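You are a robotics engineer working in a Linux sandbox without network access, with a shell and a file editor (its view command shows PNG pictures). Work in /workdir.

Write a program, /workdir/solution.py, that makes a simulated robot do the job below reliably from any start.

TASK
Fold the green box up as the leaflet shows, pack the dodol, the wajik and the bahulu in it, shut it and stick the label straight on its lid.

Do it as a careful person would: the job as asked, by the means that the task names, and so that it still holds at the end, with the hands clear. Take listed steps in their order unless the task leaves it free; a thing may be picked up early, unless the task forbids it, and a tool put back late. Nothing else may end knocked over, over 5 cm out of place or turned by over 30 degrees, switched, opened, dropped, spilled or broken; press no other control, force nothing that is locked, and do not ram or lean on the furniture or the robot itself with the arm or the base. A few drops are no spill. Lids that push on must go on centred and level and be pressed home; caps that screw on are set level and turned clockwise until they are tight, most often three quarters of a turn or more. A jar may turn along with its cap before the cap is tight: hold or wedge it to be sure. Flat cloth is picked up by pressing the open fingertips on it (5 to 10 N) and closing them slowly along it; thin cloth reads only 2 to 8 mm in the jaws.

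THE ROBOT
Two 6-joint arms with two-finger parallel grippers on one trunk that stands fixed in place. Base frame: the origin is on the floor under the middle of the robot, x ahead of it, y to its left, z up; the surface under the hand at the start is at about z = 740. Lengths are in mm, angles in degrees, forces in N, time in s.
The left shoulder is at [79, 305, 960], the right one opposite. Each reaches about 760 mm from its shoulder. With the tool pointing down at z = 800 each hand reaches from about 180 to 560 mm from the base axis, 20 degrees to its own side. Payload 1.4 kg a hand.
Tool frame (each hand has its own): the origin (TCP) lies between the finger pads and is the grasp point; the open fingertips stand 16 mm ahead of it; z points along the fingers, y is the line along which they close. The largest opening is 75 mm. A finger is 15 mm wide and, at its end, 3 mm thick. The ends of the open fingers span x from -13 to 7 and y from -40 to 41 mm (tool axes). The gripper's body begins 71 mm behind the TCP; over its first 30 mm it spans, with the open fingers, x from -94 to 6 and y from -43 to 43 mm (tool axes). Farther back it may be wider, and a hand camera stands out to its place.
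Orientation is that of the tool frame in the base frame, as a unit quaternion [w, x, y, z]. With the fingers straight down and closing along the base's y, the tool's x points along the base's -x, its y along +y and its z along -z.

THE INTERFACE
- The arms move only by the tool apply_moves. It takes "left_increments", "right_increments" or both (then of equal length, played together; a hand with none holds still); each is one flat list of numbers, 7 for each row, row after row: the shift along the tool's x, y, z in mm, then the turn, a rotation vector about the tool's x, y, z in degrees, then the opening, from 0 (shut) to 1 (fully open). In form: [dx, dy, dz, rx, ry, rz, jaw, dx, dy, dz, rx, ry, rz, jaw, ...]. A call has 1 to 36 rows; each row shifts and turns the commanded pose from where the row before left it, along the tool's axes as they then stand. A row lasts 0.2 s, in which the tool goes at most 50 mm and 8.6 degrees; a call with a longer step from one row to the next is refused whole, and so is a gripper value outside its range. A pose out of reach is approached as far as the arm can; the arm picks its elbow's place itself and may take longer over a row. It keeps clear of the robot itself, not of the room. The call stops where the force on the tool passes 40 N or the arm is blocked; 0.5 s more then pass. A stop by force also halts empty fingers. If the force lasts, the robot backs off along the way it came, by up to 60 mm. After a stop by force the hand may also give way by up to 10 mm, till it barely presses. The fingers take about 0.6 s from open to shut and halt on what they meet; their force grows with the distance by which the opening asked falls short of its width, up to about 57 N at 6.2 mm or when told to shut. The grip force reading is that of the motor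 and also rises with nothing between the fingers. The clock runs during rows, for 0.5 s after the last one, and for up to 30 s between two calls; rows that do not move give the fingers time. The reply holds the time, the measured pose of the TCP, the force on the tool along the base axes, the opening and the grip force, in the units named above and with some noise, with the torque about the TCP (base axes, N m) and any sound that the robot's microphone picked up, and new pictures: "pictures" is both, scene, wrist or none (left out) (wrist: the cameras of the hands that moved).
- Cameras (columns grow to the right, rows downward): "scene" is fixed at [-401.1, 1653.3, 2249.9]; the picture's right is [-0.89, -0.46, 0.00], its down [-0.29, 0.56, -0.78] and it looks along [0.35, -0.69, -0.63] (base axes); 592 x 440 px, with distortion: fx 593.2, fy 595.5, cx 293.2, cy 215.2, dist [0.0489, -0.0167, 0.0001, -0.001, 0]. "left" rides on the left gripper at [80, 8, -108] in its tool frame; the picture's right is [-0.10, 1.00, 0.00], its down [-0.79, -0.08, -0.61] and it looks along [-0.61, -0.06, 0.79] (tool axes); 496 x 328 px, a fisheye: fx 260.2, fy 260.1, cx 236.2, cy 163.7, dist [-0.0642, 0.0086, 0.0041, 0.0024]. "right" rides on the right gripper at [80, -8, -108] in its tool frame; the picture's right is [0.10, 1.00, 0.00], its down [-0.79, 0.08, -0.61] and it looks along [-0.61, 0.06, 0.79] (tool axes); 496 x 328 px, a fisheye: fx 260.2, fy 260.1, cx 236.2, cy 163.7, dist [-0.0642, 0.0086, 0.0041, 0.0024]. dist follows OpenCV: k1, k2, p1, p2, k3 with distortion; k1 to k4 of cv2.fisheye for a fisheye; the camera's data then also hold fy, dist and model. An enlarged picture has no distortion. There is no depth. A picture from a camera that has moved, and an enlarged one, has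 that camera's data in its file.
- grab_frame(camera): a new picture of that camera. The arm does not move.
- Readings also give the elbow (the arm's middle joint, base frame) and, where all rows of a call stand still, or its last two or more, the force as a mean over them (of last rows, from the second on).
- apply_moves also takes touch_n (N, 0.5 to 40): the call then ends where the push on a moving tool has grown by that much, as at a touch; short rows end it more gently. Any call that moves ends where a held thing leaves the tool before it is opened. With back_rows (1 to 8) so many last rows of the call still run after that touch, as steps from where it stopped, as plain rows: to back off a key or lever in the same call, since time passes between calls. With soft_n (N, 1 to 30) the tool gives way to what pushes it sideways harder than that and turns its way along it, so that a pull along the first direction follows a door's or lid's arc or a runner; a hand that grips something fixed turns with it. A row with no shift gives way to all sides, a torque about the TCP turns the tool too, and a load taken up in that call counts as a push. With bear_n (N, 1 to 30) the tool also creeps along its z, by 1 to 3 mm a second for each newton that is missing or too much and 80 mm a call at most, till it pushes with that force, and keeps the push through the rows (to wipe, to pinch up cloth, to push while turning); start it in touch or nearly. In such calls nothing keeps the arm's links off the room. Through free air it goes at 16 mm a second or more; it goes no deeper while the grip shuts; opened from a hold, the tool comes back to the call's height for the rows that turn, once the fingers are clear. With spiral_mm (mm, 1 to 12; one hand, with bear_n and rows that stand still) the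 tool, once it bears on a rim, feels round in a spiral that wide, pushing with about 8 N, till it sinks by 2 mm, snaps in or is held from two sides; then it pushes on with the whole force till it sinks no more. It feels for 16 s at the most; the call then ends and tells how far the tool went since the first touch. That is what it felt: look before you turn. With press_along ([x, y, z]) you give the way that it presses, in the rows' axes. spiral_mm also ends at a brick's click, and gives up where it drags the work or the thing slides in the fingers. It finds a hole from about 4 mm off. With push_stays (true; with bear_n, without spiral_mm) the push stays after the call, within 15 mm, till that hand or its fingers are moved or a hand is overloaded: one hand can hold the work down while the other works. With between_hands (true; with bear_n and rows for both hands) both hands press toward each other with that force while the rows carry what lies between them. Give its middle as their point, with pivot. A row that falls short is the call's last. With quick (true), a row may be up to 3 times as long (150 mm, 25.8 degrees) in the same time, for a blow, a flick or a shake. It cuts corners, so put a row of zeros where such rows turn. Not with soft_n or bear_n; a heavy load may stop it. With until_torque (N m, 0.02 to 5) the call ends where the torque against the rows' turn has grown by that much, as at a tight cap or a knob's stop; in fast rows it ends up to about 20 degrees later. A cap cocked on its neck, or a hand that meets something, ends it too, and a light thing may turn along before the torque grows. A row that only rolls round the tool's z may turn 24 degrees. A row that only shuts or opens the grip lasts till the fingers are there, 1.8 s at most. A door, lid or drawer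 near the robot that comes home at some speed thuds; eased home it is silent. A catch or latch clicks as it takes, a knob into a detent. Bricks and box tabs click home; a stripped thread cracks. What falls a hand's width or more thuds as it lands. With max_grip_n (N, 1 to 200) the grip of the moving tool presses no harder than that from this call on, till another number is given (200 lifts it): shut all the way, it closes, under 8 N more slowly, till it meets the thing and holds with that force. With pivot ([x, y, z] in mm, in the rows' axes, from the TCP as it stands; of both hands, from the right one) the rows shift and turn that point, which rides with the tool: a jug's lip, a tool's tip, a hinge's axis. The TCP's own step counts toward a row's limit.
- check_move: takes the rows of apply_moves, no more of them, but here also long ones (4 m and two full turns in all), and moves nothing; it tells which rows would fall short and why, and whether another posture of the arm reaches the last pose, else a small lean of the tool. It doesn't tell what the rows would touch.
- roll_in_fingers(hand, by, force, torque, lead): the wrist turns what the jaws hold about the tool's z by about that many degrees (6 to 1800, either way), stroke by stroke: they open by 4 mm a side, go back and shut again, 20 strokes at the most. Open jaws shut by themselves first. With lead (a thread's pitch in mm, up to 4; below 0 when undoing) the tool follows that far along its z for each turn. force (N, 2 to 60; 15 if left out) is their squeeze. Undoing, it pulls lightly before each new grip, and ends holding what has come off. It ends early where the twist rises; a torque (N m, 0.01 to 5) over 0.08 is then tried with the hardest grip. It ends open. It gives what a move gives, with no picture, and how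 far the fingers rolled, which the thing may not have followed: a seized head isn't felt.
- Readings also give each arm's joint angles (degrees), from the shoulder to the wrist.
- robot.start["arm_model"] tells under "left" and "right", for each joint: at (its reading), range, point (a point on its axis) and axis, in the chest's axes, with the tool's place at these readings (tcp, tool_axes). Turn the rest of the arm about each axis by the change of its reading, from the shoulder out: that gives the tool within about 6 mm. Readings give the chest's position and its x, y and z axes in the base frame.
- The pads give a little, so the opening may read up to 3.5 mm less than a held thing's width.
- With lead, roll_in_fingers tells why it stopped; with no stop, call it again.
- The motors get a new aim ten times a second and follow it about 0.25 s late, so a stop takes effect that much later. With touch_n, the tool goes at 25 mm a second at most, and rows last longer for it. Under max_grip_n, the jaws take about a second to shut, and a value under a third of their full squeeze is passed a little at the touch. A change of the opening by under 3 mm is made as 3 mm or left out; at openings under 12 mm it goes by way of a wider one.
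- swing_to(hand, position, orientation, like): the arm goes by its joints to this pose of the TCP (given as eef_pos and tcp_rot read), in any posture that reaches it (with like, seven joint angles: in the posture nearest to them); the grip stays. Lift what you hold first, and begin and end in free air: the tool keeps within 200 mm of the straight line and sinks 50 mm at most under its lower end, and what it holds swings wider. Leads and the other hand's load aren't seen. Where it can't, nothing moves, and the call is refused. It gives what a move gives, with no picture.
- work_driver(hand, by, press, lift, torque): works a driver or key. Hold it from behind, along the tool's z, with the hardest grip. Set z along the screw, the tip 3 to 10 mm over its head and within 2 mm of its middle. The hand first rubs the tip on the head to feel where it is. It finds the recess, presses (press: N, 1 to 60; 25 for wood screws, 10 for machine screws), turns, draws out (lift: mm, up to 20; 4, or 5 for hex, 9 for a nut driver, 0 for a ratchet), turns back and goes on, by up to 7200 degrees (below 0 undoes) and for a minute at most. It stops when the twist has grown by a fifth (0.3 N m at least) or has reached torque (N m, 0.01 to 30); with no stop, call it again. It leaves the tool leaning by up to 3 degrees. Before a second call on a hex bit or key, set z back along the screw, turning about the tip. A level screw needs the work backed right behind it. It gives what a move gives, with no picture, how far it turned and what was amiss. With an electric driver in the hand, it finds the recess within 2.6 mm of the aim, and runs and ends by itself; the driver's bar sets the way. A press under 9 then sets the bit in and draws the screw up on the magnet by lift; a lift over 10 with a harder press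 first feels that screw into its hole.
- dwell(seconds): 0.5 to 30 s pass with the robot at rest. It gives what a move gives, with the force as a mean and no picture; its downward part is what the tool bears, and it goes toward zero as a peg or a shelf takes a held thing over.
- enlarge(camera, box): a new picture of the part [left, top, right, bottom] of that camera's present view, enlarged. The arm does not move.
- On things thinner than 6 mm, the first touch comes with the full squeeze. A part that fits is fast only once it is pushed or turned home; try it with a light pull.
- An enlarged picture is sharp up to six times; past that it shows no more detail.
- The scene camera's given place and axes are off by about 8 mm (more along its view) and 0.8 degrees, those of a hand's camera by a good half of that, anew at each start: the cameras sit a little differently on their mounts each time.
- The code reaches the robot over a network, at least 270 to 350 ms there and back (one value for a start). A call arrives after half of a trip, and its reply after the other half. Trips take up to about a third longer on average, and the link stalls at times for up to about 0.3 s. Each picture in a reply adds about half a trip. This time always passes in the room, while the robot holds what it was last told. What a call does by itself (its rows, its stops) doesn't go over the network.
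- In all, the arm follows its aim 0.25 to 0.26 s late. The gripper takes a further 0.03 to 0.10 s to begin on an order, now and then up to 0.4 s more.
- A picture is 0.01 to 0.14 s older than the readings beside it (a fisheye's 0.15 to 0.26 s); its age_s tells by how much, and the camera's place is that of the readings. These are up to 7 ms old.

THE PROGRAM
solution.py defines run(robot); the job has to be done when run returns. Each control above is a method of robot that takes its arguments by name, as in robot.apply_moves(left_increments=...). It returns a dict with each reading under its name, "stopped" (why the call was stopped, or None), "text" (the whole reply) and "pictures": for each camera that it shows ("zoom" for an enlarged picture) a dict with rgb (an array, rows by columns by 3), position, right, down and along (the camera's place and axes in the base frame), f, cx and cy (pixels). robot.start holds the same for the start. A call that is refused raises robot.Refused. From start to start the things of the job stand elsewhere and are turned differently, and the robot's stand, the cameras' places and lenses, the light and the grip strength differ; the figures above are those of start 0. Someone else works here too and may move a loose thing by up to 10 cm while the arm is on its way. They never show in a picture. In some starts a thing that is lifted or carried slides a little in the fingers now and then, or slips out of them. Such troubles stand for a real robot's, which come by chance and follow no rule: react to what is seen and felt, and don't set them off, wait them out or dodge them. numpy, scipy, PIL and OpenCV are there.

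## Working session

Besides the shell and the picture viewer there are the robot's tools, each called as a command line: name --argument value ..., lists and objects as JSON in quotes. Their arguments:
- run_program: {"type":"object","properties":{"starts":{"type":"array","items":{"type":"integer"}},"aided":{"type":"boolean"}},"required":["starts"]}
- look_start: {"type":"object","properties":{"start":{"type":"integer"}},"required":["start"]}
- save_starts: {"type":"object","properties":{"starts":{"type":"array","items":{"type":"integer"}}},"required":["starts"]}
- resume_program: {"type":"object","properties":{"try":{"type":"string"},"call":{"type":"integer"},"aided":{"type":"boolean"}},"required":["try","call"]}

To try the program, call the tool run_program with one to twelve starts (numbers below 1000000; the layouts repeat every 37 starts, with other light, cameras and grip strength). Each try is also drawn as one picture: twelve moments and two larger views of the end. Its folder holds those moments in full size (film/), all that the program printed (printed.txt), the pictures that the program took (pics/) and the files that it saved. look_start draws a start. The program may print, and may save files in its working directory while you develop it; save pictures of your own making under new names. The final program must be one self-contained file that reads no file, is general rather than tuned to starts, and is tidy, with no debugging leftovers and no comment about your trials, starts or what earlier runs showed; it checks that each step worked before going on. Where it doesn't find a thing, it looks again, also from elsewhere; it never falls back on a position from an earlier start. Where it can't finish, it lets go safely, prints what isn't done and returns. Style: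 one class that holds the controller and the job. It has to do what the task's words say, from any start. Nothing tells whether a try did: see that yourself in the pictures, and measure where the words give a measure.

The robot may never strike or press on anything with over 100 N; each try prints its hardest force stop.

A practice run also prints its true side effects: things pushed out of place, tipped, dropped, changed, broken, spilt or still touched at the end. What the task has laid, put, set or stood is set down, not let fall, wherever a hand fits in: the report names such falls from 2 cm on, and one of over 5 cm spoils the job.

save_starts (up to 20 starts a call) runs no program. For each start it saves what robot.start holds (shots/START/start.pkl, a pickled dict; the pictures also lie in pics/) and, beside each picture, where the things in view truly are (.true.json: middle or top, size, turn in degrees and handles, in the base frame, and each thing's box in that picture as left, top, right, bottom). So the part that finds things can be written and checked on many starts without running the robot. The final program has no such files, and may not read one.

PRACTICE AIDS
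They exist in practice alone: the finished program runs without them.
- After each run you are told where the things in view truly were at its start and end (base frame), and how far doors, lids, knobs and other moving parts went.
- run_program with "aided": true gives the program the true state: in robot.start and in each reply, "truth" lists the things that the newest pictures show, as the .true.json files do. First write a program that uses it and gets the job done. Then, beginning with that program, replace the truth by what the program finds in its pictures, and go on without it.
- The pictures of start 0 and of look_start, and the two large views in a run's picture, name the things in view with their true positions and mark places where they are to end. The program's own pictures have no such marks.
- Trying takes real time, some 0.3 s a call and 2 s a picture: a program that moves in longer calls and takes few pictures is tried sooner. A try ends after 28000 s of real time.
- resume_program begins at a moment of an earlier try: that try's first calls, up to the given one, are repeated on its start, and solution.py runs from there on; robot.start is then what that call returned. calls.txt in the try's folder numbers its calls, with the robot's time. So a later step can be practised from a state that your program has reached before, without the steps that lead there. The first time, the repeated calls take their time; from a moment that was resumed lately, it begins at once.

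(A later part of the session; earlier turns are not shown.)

```bash
cd /workdir; wc -l src/*.py; ls runs | tail -5
```

```text
   158 src/00_head.py
   121 src/01_const.py
   303 src/10_arm.py
   168 src/15_room.py
   457 src/20_vision.py
   173 src/25_things.py
   314 src/30_plan.py
   498 src/40_fold.py
   462 src/50_pack.py
    61 src/60_work.py
     4 src/99_run.py
  2719 total
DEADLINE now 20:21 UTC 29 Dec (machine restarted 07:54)
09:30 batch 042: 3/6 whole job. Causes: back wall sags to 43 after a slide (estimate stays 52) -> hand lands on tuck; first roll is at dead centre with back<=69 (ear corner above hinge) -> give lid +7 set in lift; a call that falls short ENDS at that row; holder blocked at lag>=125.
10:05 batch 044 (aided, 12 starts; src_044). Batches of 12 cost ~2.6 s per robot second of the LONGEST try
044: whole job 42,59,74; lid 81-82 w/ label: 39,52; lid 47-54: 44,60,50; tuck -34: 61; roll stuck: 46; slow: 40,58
044_start58
044_start59
044_start60
044_start61
044_start74
```

```bash
cd /workdir; cat src/50_pack.py
```

```text
    # ---------------------------------------------------------------- packing

    @staticmethod
    def sweet_grips():
        """The poses of a hand on a sweet, and their costs."""
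        lean, offset = choices(GRIP_LEANS, GRIP_OFFSETS)
        return placed(spin(Z, 90) @ spin(Y, 180 + lean), np.c_[0 * lean, offset, 3 + 0 * lean],
                      np.c_[-6.3 * np.sign(lean), 0 * lean, 0 * lean]), abs(lean) / 4 + abs(offset) / 3

    def sweet_step(self, title, name, places, costs, jaws, grips=None):
        """A hand comes down to a sweet at one of some places (box frame), changes its opening and goes up again."""
        poses, grip_costs = self.sweet_grips()
        k, grip = choices(range(len(places)), range(len(poses)) if grips is None else grips)
        goals = places[k] @ poses[grip]
        lifts = ((0, -36, 92), (0, -4, 72), (0, -2, 24)) if title == "put" else ((0, 0, 55), (0, 0, 24))
        ways = [to(shift(lift) @ goals, step=20) for lift in lifts]
        step = self.step(f"{title} the {name}", self.put, costs[k] + grip_costs[grip], (name, *self.packed),
                         above=[dict(ways[0], jaw=jaws[0])], near=ways[1:], down=[to(goals, step=8)],
                         jaw=[to(jaw=jaws[1], rows=2)], up=[dict(way) for way in ways[::-1]])
        step.grips, step.name, step.places, step.down = grip, name, places[k], goals
        return step

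    def takes(self, name, grips=None, askew=False):
        """The jobs that take a sweet off the table, the best first. Askew, the fingers turn it as they close."""
        yaw, roll = choices((0, 16, -16, 32, -32), (0, 9, -9)) if askew else np.zeros((2, 1))
        turns = pose(spin(Z, yaw) @ spin(Y, roll), np.outer(abs(roll) / 2.6, Z))
        places = inv(self.box) @ self.things[name][1] @ np.vstack([turns, pose(spin(Z, 180)) @ turns])
        step = self.sweet_step("take", name, places, np.tile(abs(yaw) / 2 + abs(roll), 2), (OPEN if askew else 68, SWEET[0]), grips)
        jobs = [job for h in HANDS for job in self.variants(step, h, self.box, self.margins.get(step.title, 0), 60)]
        return sorted(jobs, key=lambda job: job.cost)

    def take(self, job):
        """Takes a sweet with a light grip, after a last look at it from above."""
        h, name = job.hand, job.step.name
        planned = self.things[name][1]
        self.approach(job)
        view = self.shoot(h)
        seen = view.found.get(name)
        if seen is None and self.sweet_at(view, name, carry(planned, np.outer((-34, -27, 27, 34), Y) + SWEET * Z)).sum() > 1:
            seen = planned
        if seen is None or norm(seen[:3, 3] - planned[:3, 3]) > 20:
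            raise Snag(f"the {name} is not where it was")
        turn = wrap(2 * (heading(seen) - heading(planned))) / 2
        job.place = planar(*seen[:2, 3], heading(planned) + turn) @ inv(planned) @ self.box
        for phase in ("near", "down"):
            self.play(job, phase)
            self.settle(h)
        self.arms[h].load = 40
        self.play(job, "jaw", max_grip_n=SWEET_GRIP)
        self.await_jaws(h)
        self.note(name, None)
        self.check_grip(h, name)
        self.play(job, "up")
        self.check_grip(h, name)

    def nudge_step(self, name, side, end):
        """Shut fingers push a sweet's long side, in the middle or at one end, to where it is easier to take."""
        place, shoulder = self.things[name][1], self.arms["left"].points[0]
        shares = np.array([0, 0.25, 0.5, 0.75, 1])
        moves = swing(-17 * end * Y, Z, 60 * side * end * shares) if end else shift(np.outer(shares, -70 * side * X))
        start, after = (carry(inv(place @ move), shoulder)[:2] for move in moves[[0, -1]])
        turns, tilts = uprights((20, 36, 50, 58))
        turns = spin(Z, np.degrees(np.arctan2(start[1], start[0]))) @ turns
        balls, radii = carry(pose(turns, 8 * Z), self.fingers[:, :3]), self.fingers[:, 3]
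        out = SWEET[0] / 2 + np.where(balls[..., 2] - radii < SWEET[2], radii - side * balls[..., 0], 0).max(1).clip(max=13)
        goals = inv(self.box) @ place @ pose(turns, carry(moves, np.c_[side * out, 29 * end + 0 * out, 8 + 0 * out]))
        clear = shift((inv(self.box) @ place)[:3, 0] * side * 7) @ goals[0]
        costs = tilts / 12 + out / 8 + max(norm(after) - 560, 260 - norm(after), 0) / 2 + abs(unit(after)[0]) * (8 if norm(after) < 625 else -12)
        step = self.step("push the " + name, self.nudge, costs, (name,), above=[to(shift(0, 0, 40) @ clear, jaw=0)], near=[to(clear, step=12)],
                         push=[to(goal, step=9) for goal in goals], leave=[to(shift(0, 0, 50) @ goals[-1])])
        step.name, step.aim = name, place @ moves[-1]
        return step if norm(after) < max(norm(start), 610) else None

    def free_sweet(self, name):
        """Pushes a sweet that can't be taken as it lies, or moves the box away from it."""
        steps = [self.nudge_step(name, side, end) for side in (1, -1) for end in (1, 0, -1)]
        jobs = [self.arrange(step, self.box) for step in steps if step]
        if any(jobs):
            return self.nudge(min(filter(None, jobs), key=lambda job: job.step.costs[job.hand][job.index]))
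        self.obstacles[name] = block(self.things[name][1], np.array([170, 170, 200]))
        self.advance([(0, self.spread_step(0))], move=True)

    def nudge(self, job):
        self.approach(job)
        self.play(job, "near", max_grip_n=200)
        self.settle(job.hand)
        self.play(job, "push")
        self.note(job.step.name, job.step.aim)
        self.play(job, "leave")

    def check_grip(self, h, name):
        if not SWEET[0] - 8 < self.width(h) < SWEET[0] + 5:
            self.arms[h].load = 0
            raise Snag(f"the {name} is not in the fingers")

    def sweet_at(self, view, name, points):
        """Whether a view shows a sweet's wrapper at each of some points."""
        return sample(np.float32(self.wrappers(view)[name]), project(view.camera, carry(inv(self.eye(view)), points)), 0) > 0.5

    def slipped(self, job, view):
        """How far the sweet has slid along itself in the fingers, from where its nearer end is seen."""
        h, step = job.hand, job.step
        sweet = self.where(h) @ inv(step.down[job.index]) @ step.places[job.index]
        way = np.sign(carry(inv(sweet), self.eye(view)[:3, 3])[1])
        offs = np.arange(-18.0, 19)
        height = SWEET[2] * (abs(carry(inv(sweet), self.eye(view)[:3, 3])[1]) < SWEET[1] / 2)
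        seen = self.sweet_at(view, step.name, carry(sweet, np.outer(way * (SWEET[1] / 2 + offs), Y) + height * Z))
        return sweet[:3, 1] * way * (offs[seen].max() + 0.5 if seen.any() else 0)

    def put(self, job):
        """Sets down the sweet that a hand carries."""
        h, a = job.hand, self.arms[job.hand]
        self.begin(job)
        self.check_grip(h, job.step.name)
        job.place = shift(-self.slipped(job, self.shoot(h)) * (1, 1, 0)) @ job.place
        self.play(job, "near")
        self.settle(h)
        self.check_grip(h, job.step.name)
        self.play(job, "down")
        self.move({h: to(force=-1.5 * Z, rows=2)})
        self.note(job.step.name, job.place @ job.step.places[job.index] @ shift(0, 0, -job.step.places[job.index, 2, 3]))
        a.load = 0
        self.play(job, "jaw")
        self.play(job, "up")

    def put_step(self, name, places, costs, takes=None):
        """The step that sets a sweet down at one of some places: with any grip, or with those by which it can be taken."""
        grips = takes and sorted({job.step.grips[job.index] for job in takes})
        step = self.sweet_step("put", name, np.vstack([places, places @ pose(spin(Z, 180))]), np.tile(costs, 2), (SWEET[0], SWEET[0] + 7), grips)
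        for h in HANDS if takes else ():
            step.gaps[h][~np.isin(step.grips, [job.step.grips[job.index] for job in takes if job.hand == h])] = -1
        return step

    def free_spots(self, grips):
        """Poses (box frame) on the free table at which the left hand can take a sweet with one of some grips, and their costs."""
        x, y, yaw = choices(np.arange(self.table_edge + 80, 540, 40), range(100, 520, 40), range(0, 360, 24))
        places = planar(x, y, yaw)
        blocks = [*self.obstacles.values(), *self.box_slabs().values(), block(self.box, np.array([200, 110, 3]))]
        room = np.min([box_distance(carry(inv(frame), places[:, :3, 3] + 30 * Z), low - 200 * Z, high) for frame, low, high in blocks], 0)
        q, spare = self.motor_angles("left", places[:, None] @ self.sweet_grips()[0][grips])
        k = np.flatnonzero((room > 55) & (spare.max(1) > 8))
        k = k[self.room(self.body("left", q[k, spare[k].argmax(1)], OPEN)) > 8]
        costs = self.random.uniform(0, 8, len(k)) - np.minimum(room[k], 130) / 4 - np.minimum(spare[k].max(1), 20) / 2
        best = np.argsort(costs)[:24]
        return inv(self.box) @ places[k[best]], costs[best]

    def shift_sweet(self, take, put, grips):
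        """Takes a sweet and sets it down. If that fails with it still held, sets it down on the table."""
        try:
            self.take(take)
            put.step.run(put)
        except Snag as snag:
            if self.arms[take.hand].load:
                with suppress(Snag):
                    self.check_grip(take.hand, take.step.name)
            self.recover(snag)
            self.inspect(take.hand, {})
            for step in (put.step, self.put_step(take.step.name, *self.free_spots(grips), [take])) * 2:
                step.gaps[take.hand][step.grips != take.step.grips[take.index]], step.gaps[OTHER[take.hand]][:] = -1, -1
                job = self.arms[take.hand].load and self.arrange(step, self.box)
                with suppress(Snag):
                    job and self.put(job)

    def spread_step(self, x):
        """Shut fingers go down between the sweets and open, to make room for one more in the middle."""
        y, flip, lean = choices((4, -4, -12), (1, -1), (0, 14, -14, 24, -24, 32, -32))
        goals = placed(spin(Z, 90 * flip) @ spin(Y, 180 + lean), np.c_[0 * y, y, 8 + 0 * y], np.c_[-6.3 * np.sign(lean), 0 * y, 0 * y])
        return self.step("make room", self.play_all, abs(lean) / 4 + abs(y - 4), tuple(SWEETS), above=[to(shift(x, -24, 80) @ goals, jaw=OPEN)],
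                         near=[to(jaw=0, rows=3), to(shift(x, -4, 60) @ goals), to(shift(x, 0, 22) @ goals, step=25)],
                         down=[to(shift(x, 0, 0) @ goals, step=8)],
                         spread=[to(shift(x * (ROOM - jaw) / ROOM, 0, 0) @ goals, jaw=jaw, rows=2) for jaw in (20, 32, 44, ROOM)],
                         leave=[to(jaw=40, rows=2), to(shift(0, -4, 60) @ goals), to(shift(0, -24, 80) @ goals)])

    def play_all(self, job):
        self.begin(job)
        for phase in list(job.step.phases)[1:]:
            self.play(job, phase, max_grip_n=200)
            if phase == "near":
                self.settle(job.hand)

    def pack(self, name):
        """One try at bringing a sweet into the box, or a step toward it. Tells whether it was there already."""
        if name in self.packed:
            return True
        if self.packed:
            self.view_inside()
        xs = np.arange(-34.0, 35)
        ends = [carry(spot, np.outer((-42, 0, 42), Y))[:, 0] for other, spot in self.packed.items() if other != name]
        room = np.min([abs(xs[:, None] - end).min(1) - SWEET[0] / 2 for end in ends] or [99 - xs], 0)
        x, room = xs[room.argmax()], room.max()
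        if 6 < room < (27.5, 26, 0)[min(self.failures.get("make room", 0), 2)]:
            self.advance([(0, self.spread_step(x))])
            return False
        self.seek(name)
        if name in self.packed:
            return False
        slot = planar(x, 2, 0, 2 * HALF_CARD + SWEET[2] * (room < 26))[None]
        step = self.put_step(name, slot, np.zeros(1))
        grips = np.unique(step.grips[step.gaps["left"] >= min(step.gaps["left"].max(), 1)])
        takes = self.takes(name, grips)
        step = takes and self.put_step(name, slot, np.zeros(1), takes)
        put = step and self.arrange(step, self.box)
        if takes and not put:
            self.advance([(0, step)], move=True)
            return False
        if not put:
            takes = self.takes(name) or self.takes(name, askew=True)
            put = takes and self.arrange(self.put_step(name, *self.free_spots(grips), takes[:12]), self.box)
        if not put:
            self.free_sweet(name)
            return False
        take = next(job for job in takes if job.hand == put.hand and job.step.grips[job.index] == put.step.grips[put.index])
        self.shift_sweet(take, put, grips)
        self.seek(name)
        return False

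    # ---------------------------------------------------------------- shutting

    def wing_step(self, name, yaw):
        """One finger sweeps a wing of the upright lid round and squeezes it toward the lid, which the other finger backs.

        The other hand steadies the lid by its tuck.
        """
        panel, rest, lid = self.panels[name], self.angles[name], self.folded()["lid"]
        flip, lean = choices((1, -1), (40, 30, 48, 55, 20))
        x, costs = panel.axis * flip[:, None], abs(lean - 40) / 5
        lean = lean * np.where(x[:, 1] > 0.5, -1, 1)
        turns = spin(panel.axis, -yaw) @ aimed(-panel.way * cos(lean[:, None]) + x * sin(lean[:, None]), x)
        peak = WING_PEAK
        after = self.set_by(rest, peak, FLAP_TIME)

        def at(a, share=1.0, clear=0, back=0, radius=44, **more):
            frame, wide = self.folded({name: a})[name], max(a, 90)
            jaw = radius * max(sin(wide) / cos(yaw), sin(wide + yaw)) + 3 + (peak - wide) / 10
            tip = np.c_[-6.3 * np.sign(lean), np.sign(turns[:, 2, 1]) * (jaw / 2 + 2.7 * max(cos(a), 0)), 0 * flip]
            point = carry(frame, (panel.hinge + radius * panel.way) * (1, 0, 0) + 178 * Y - clear * Z)
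            force = frame[:3, 2] * (1, a < 100, 1) * share * self.moment(name, a if share == 1 else peak) / radius
            return to(placed(lid[:3, :3] @ turns, point, tip) @ shift(0, 0, -back), jaw=jaw, at=tip, force=force, angles={name: a}, **more)

        angles = [a for a in (15, 30, 45, 60, 75, 90, 105, 120, 134) if rest + 6 < a < peak - 6]
        step = self.step(
            f"bend {name} at {yaw}", self.push, costs, (name, "lid"), True,
            above=[at(rest, 0, 15, 65)], over=[at(rest, 0, 15)] + [at(a, rows=1 + (a > 100)) for a in (rest, *angles, peak)],
            leave=[at(after + (peak - after) * t, t, radius=38 - 6 * t, rows=3) for t in (0.72, 0.35, 0)]
            + [at(after - 6, 0, 8, radius=38), at(after - 6, 0, 8, 60)])
        step.holds, step.after, step.disturbs = dict(over=FLAP_TIME), {name: after}, ["lid", "tuck"]
        ways, _, costs = self.pinch_ways("tuck", (10, -10, 35, -35, 58, -58), (0, 14, -14, 28, -28, 42, -42, 55, -55), self.angles["tuck"], 38, True)
        step.holders, step.hold = self.step("hold", None, costs, ("tuck",), above=ways[:1], on=[dict(ways[1], angles={name: 125})]), 1.0
        return step

    def tuck_step(self, peak):
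        """A hand pinches the tuck of the upright lid and turns it over, pressing the box to the table through the lid."""
        rests = {name: self.angles[name] for name in ("lid", "tuck")}
        start, lid = max(rests["tuck"], 0), max(rests["lid"] - 5, 0)
        ways, grip, costs = self.pinch_ways("tuck", (0, 30, -30, 52, -52, 66, -66), (0, 20, -20, 38, -38, 48, -48, 56, -56, 64, -64, 72, -72, 80, -80), start, 26)
        rest = self.set_by(start, peak, TUCK_TIME)

        def at(a):
            return self.linked("tuck", grip, {"lid": lid, "tuck": a}, rests, PINCH_PRESS)

        step = self.step("fold the tuck", self.fold, costs, ("tuck", "lid"), above=ways[:1], pinch=ways[1:],
                         over=[at(a) for a in np.linspace(start, peak, 9)[1:]], back=[at(a) for a in np.linspace(peak, rest + 8, 4)[1:]],
                         leave=self.letting_go("tuck", grip, {"lid": lid, "tuck": rest + 8}))
        step.seconds, step.after, step.disturbs = TUCK_TIME, {"tuck": rest}, ["lid"]
        return step

    def shut_step(self, heel, bent):
        """The front finger pushes the tuck down till the jaws hold tuck and lid as a wedge. The hand swings the wedge over
        till the tuck's end is behind the front wall and lets the tuck go, and the rear finger pushes the lid home."""
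        spot, flip, lean = choices((0, 24, -24, 48, -48), (1, -1), (0, 14, -14, 28, -28))
        x, costs = X * flip[:, None], abs(lean) / 4 + abs(spot) / 8
        upright = aimed(-Z * cos(lean[:, None]) + x * sin(lean[:, None]), x)
        start, rest, corner = self.angles["lid"], self.angles["tuck"], self.panels["tuck"].hinge * Y
        first, caught = np.clip(start, 28, 48), max(rest + 12, 100)

        def at(angles, tilt, point, finger, jaw, force, **more):
            tip = np.c_[-6.3 * np.sign(lean), finger * np.sign(upright[:, 1, 1]) * jaw / 2, 0 * lean]
            return to(placed(spin(X, tilt) @ upright, point + X * spot[:, None], tip), jaw=jaw, at=tip, force=force, angles=angles, **more)

        def on_tuck(lid, tuck, clear=0, up=0, **more):
            angles = {"lid": lid, "tuck": tuck}
            frames = self.folded(angles)
            front, rear, normal = carry(frames["tuck"], corner + 43 * Y), carry(frames["lid"], corner - heel * Y), frames["lid"][:3, 2]
            tilt = np.clip(np.degrees(np.arctan2(*(rear - front)[:0:-1])), -14, 36)
            jaw = (rear - front) @ normal / (spin(X, tilt) @ Y @ normal) + clear
            push = frames["tuck"][:3, 2] * self.moment("tuck", tuck) / 43 if clear else normal * self.moment("lid", lid) / 90 - Z * 1.2
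            return at(angles, tilt, front + up * Z, -1, min(jaw, OPEN), push, **more)

        def on_lid(lid, back, tilt=0, jaw=OPEN, up=0, press=0.8, **more):
            point = carry(self.folded({"lid": lid})["lid"], corner - back * Y)
            return at({"lid": lid, "tuck": 90 + (90 - lid) * 0.7}, tilt, point + up * Z, 1, jaw, -Z * press, **more)

        above = on_tuck(start, rest, OPEN, 55)
        step = self.step(
            "shut the lid", self.shut, costs, ("lid", "tuck"), above=[above], near=[on_tuck(start, rest, OPEN, 12)],
            over=[on_tuck(start + (first - start) * t, rest + (caught - rest) * t ** 1.5, 12 - 9 * t, rows=2) for t in (0, 0.25, 0.5, 0.75, 1)],
            down=[on_tuck(max(lid, first), np.interp(lid, (first, first + 16), (caught, bent)) if lid < 52 else bent, rows=2)
                  for lid in range(32, 73, 5)],
            home=[on_lid(lid, heel, tilt, jaw, rows=3) for lid, tilt, jaw in ((72, 30, 38), (75, 20, 46), (78, 10, 55), (82, 0, 64))]
            + [on_lid(90, heel - 6, press=3.5, rows=5), to(rows=2)],
            press=[on_lid(90, heel - 6, press=LID_PRESS, rows=4)],
            leave=[on_lid(90, heel - 6, press=0, rows=4), on_lid(90, heel - 6, up=70, press=0)],
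            away=[dict(above, angles={"lid": 45})])
        step.after, step.disturbs, tuck = {"lid": 90}, ["tuck"], self.set_by(rest, bent, 6)
        step.mishaps = [{"lid": lid, "tuck": tuck if lid < 60 else 90 + (90 - lid) * 0.7} for lid in (15, 30, 46, 66, 78)]
        return step

    def shut(self, job):
        h = job.hand
        self.begin(job)
        for phase in ("near", "over", "down", "home"):
            self.play(job, phase, max_grip_n=200)
            if phase != "home":
                self.settle(h)
        if self.where(h)[2, 3] < self.arms[h].goal[2, 3] + 3:
            self.angles.update(tuck=90, back=91)
            self.play(job, "press")
            self.wait(FLAP_TIME)
        self.play(job, "leave")
        self.play(job, "away")

    def press_step(self, title, points, force):
        """Shut fingertips press straight down on some points, one after the other."""
        turns, tilts = uprights()
        ways = []
        for point in points:
            ways += [to(pose(turns, point + 14 * Z), force=0 * Z, rows=2), to(pose(turns, point), force=-2 * Z, rows=2),
                     to(force=-force * Z, rows=2), to(rows=2), to(pose(turns, point + 14 * Z), force=0 * Z, rows=3)]
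        return self.step(title, self.play_all, tilts / 3, tuple(self.panels), above=[to(pose(turns, points[0] + 70 * Z), jaw=OPEN)],
                         near=[to(jaw=0, rows=3), to(pose(turns, points[0] + 15 * Z))], press=ways,
                         leave=[to(pose(turns, points[-1] + 70 * Z))])

    def shut_lid(self):
        """One try at shutting the lid, at a place where it can then be labelled. Tells whether it was shut already."""
        a = self.angles
        if a["lid"] > 86:
            return True
        steps = []
        if a["lid"] < 20:
            steps = [(abs(yaw) / 10, self.wing_step(side + " wing", yaw)) for side in HANDS if a[side + " wing"] < 82 for yaw in (0, 18, -18)]
            steps = steps or [(rank, self.tuck_step(peak)) for rank, peak in ((0, 102), (1, 95)) if a["tuck"] < 48]
        if a["lid"] > 64 and not self.failures.get("press the lid home"):
            steps = [(0, self.press_step("press the lid home", [LID - 40 * Y + x * X for x in (0, 55, -55)], 15))]
            steps[0][1].after = {"lid": 90}
        if not steps:
            bent, lay = 138 + min(a["lid"], 40) / 5, self.lay_step(dict.fromkeys(self.peels(), 0))
            steps = [(abs(heel - 48), self.shut_step(heel, bent)) for heel in (48, 52, 44)]
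            for _, step in steps:
                step.needs = [lay] * (self.slack < 12)
            self.failures.pop("press the lid home", 0)
        self.advance(steps)
        return False

    # ---------------------------------------------------------------- labelling

    @staticmethod
    def label_grips(places):
        """Poses of a hand that holds the end of a label at some places; their slopes, kinds of hold, and costs."""
        flips, leans = choices((1, -1), (0, 18, -18, 33, -33, -48, -62))
        k, slope, kind = choices(range(len(places)), (45, 35, 55, 65, 76), range(len(flips)))
        turns = aimed(Y * cos(slope[:, None]) - Z * sin(slope[:, None]), X * flips[kind, None]) @ spin(Y, leans[kind])
        return places[k], pose(turns, -LABEL_GRIP * Y), slope, kind, abs(slope - 42) / 1.5 + abs(leans[kind]) / 3.5

    def peel_step(self, draw):
        """A hand pinches the end of the label that stands out from the feeder, and takes the label off, drawing it back by a share."""
        places, grips, _, kinds, costs = self.label_grips((inv(self.box) @ self.things["label"][1])[None])
        step = self.step("peel the label", self.peel, costs, ("label", "feeder"),
                         above=[to(places @ grips @ shift(0, 0, -48 - 12 * draw), jaw=44)], near=[to(places @ grips @ shift(0, 0, -25))],
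                         on=[to(places @ grips)], pinch=[to(jaw=22, rows=2), to(places @ grips @ shift(0, 0, -1), jaw=0, rows=4)],
                         off=[to(places @ shift(0, -back * draw, up) @ grips, step=6) for back, up in ((6, 8), (18, 30), (30, 85))])
        step.kinds = kinds
        return step

    def peels(self):
        """The best job that takes the label, for each hand and each kind of hold."""
        for share, draw in zip(*choices((1, 0), (1, 0, -0.6))):
            step = self.peel_step(draw)
            margin = share * self.margins.get(step.title, 0)
            jobs = {(h, step.kinds[job.index]): job for h in HANDS for job in self.variants(step, h, self.box, margin, 72)[::-1]}
            if jobs:
                return jobs
        return {}

    def peel(self, job):
        h = job.hand
        self.approach(job)
        for phase in ("near", "on"):
            self.play(job, phase)
            self.settle(h)
        self.play(job, "pinch", max_grip_n=200)
        self.play(job, "off")
        self.arms[h].load, self.label_hold = 40, (h, job.step.kinds[job.index])

    def lay_step(self, holds):
        """The label's free end is set on the lid and the rest lowered after it; the other hand holds it while the fingers leave.

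        holds: the hands and kinds of hold to choose from, with their costs.
        """
        places, grips, slopes, kinds, costs = self.label_grips(planar(*LID[:2], np.array([0, 180]), LID[2]))
        free = LABEL[1] / 2 + LABEL_GRIP

        def at(angle, up=0, back=0, jaw=0, **more):
            lifts = np.c_[0 * slopes, LABEL_DRAG + free * (1 - cos(angle)) - back + jaw / 2 * sin(slopes),
                          free * sin(angle) + up + (3 + jaw / 2) * cos(slopes)]
            return to(places @ shift(lifts) @ grips, jaw=jaw, **more)

        step = self.step("lay the label", self.lay, costs, tuple(self.panels), True,
                         above=[at(slopes, 40, angles={"lid": 90, "tuck": 90})], near=[at(slopes, 12)],
                         down=[at(slopes * share, step=6) for share in (1, 0.75, 0.5, 0.25, 0)] + [to(force=-2 * Z, rows=2)],
                         leave=[at(0 * slopes, 1, 0, 20, force=0 * Z, rows=3), at(0 * slopes, 3, 34, 20, step=5), at(0 * slopes, 60, 50, 20)])
        step.spots, step.hold = [LID + (x, y, 0) for x in (0, 16, -16) for y in (-32, -22, 22, 32)], 7.0
        step.held_from = -4
        for h in HANDS:
            extra = np.array([holds.get((h, kind), np.inf) for kind in kinds])
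            step.gaps[h][np.isinf(extra)], step.costs[h] = -1, step.costs[h] + extra.clip(max=0)
        step.kinds = kinds
        return step

    def lay_job(self, holds):
        """The best way to lay a label that is held in one of some ways: with the other hand's help, or else without."""
        step = self.lay_step(holds)
        for step.held in True, False:
            job = self.arrange(step, self.box)
            if job:
                return job
        raise Snag("the label can't be brought to the lid")

    def lay(self, job):
        self.begin(job)
        self.play(job, "near")
        self.settle(job.hand)
        self.arms[job.hand].load = 0
        self.play(job, "down")
        if job.holder:
            with suppress(Snag):
                self.hold(job)
        self.play(job, "leave")
        self.end(job)

    def label_on_lid(self):
        """Looks at the shut box from above. Returns the label's pose in the box frame, if it lies on the lid."""
        for h in "right", "left", "right":
            view = self.view_of(h, self.box @ shift(LID), np.array([150, 100, 0]), (200, 270))
            if view and self.look(h, view):
                place = self.spot_label(view, carry(self.box, LID), 45, True)
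                return None if place is None else inv(self.box) @ place
        raise Snag("the lid can't be seen")

    def stick_label(self):
        """One try at taking the label to the lid, or at rubbing it on once it lies there. Tells whether that is done."""
        if not any(a.load for a in self.arms.values()):
            place = self.label_on_lid()
            if place is not None:
                spots = carry(place, [(x, y, 0) for x, y in ((0, 0), (-19, 29), (19, 29), (19, 0), (19, -29), (-19, -29), (-19, 0))])
                return self.advance([(0, self.press_step("press the label on", spots, 7))])
            self.seek_label()
            peels = self.peels()
            lay = self.lay_job({hold: job.cost for hold, job in peels.items()})
            self.peel(peels[lay.hand, lay.step.kinds[lay.index]])
        self.lay(self.lay_job({self.label_hold: 0}))
        return False
```

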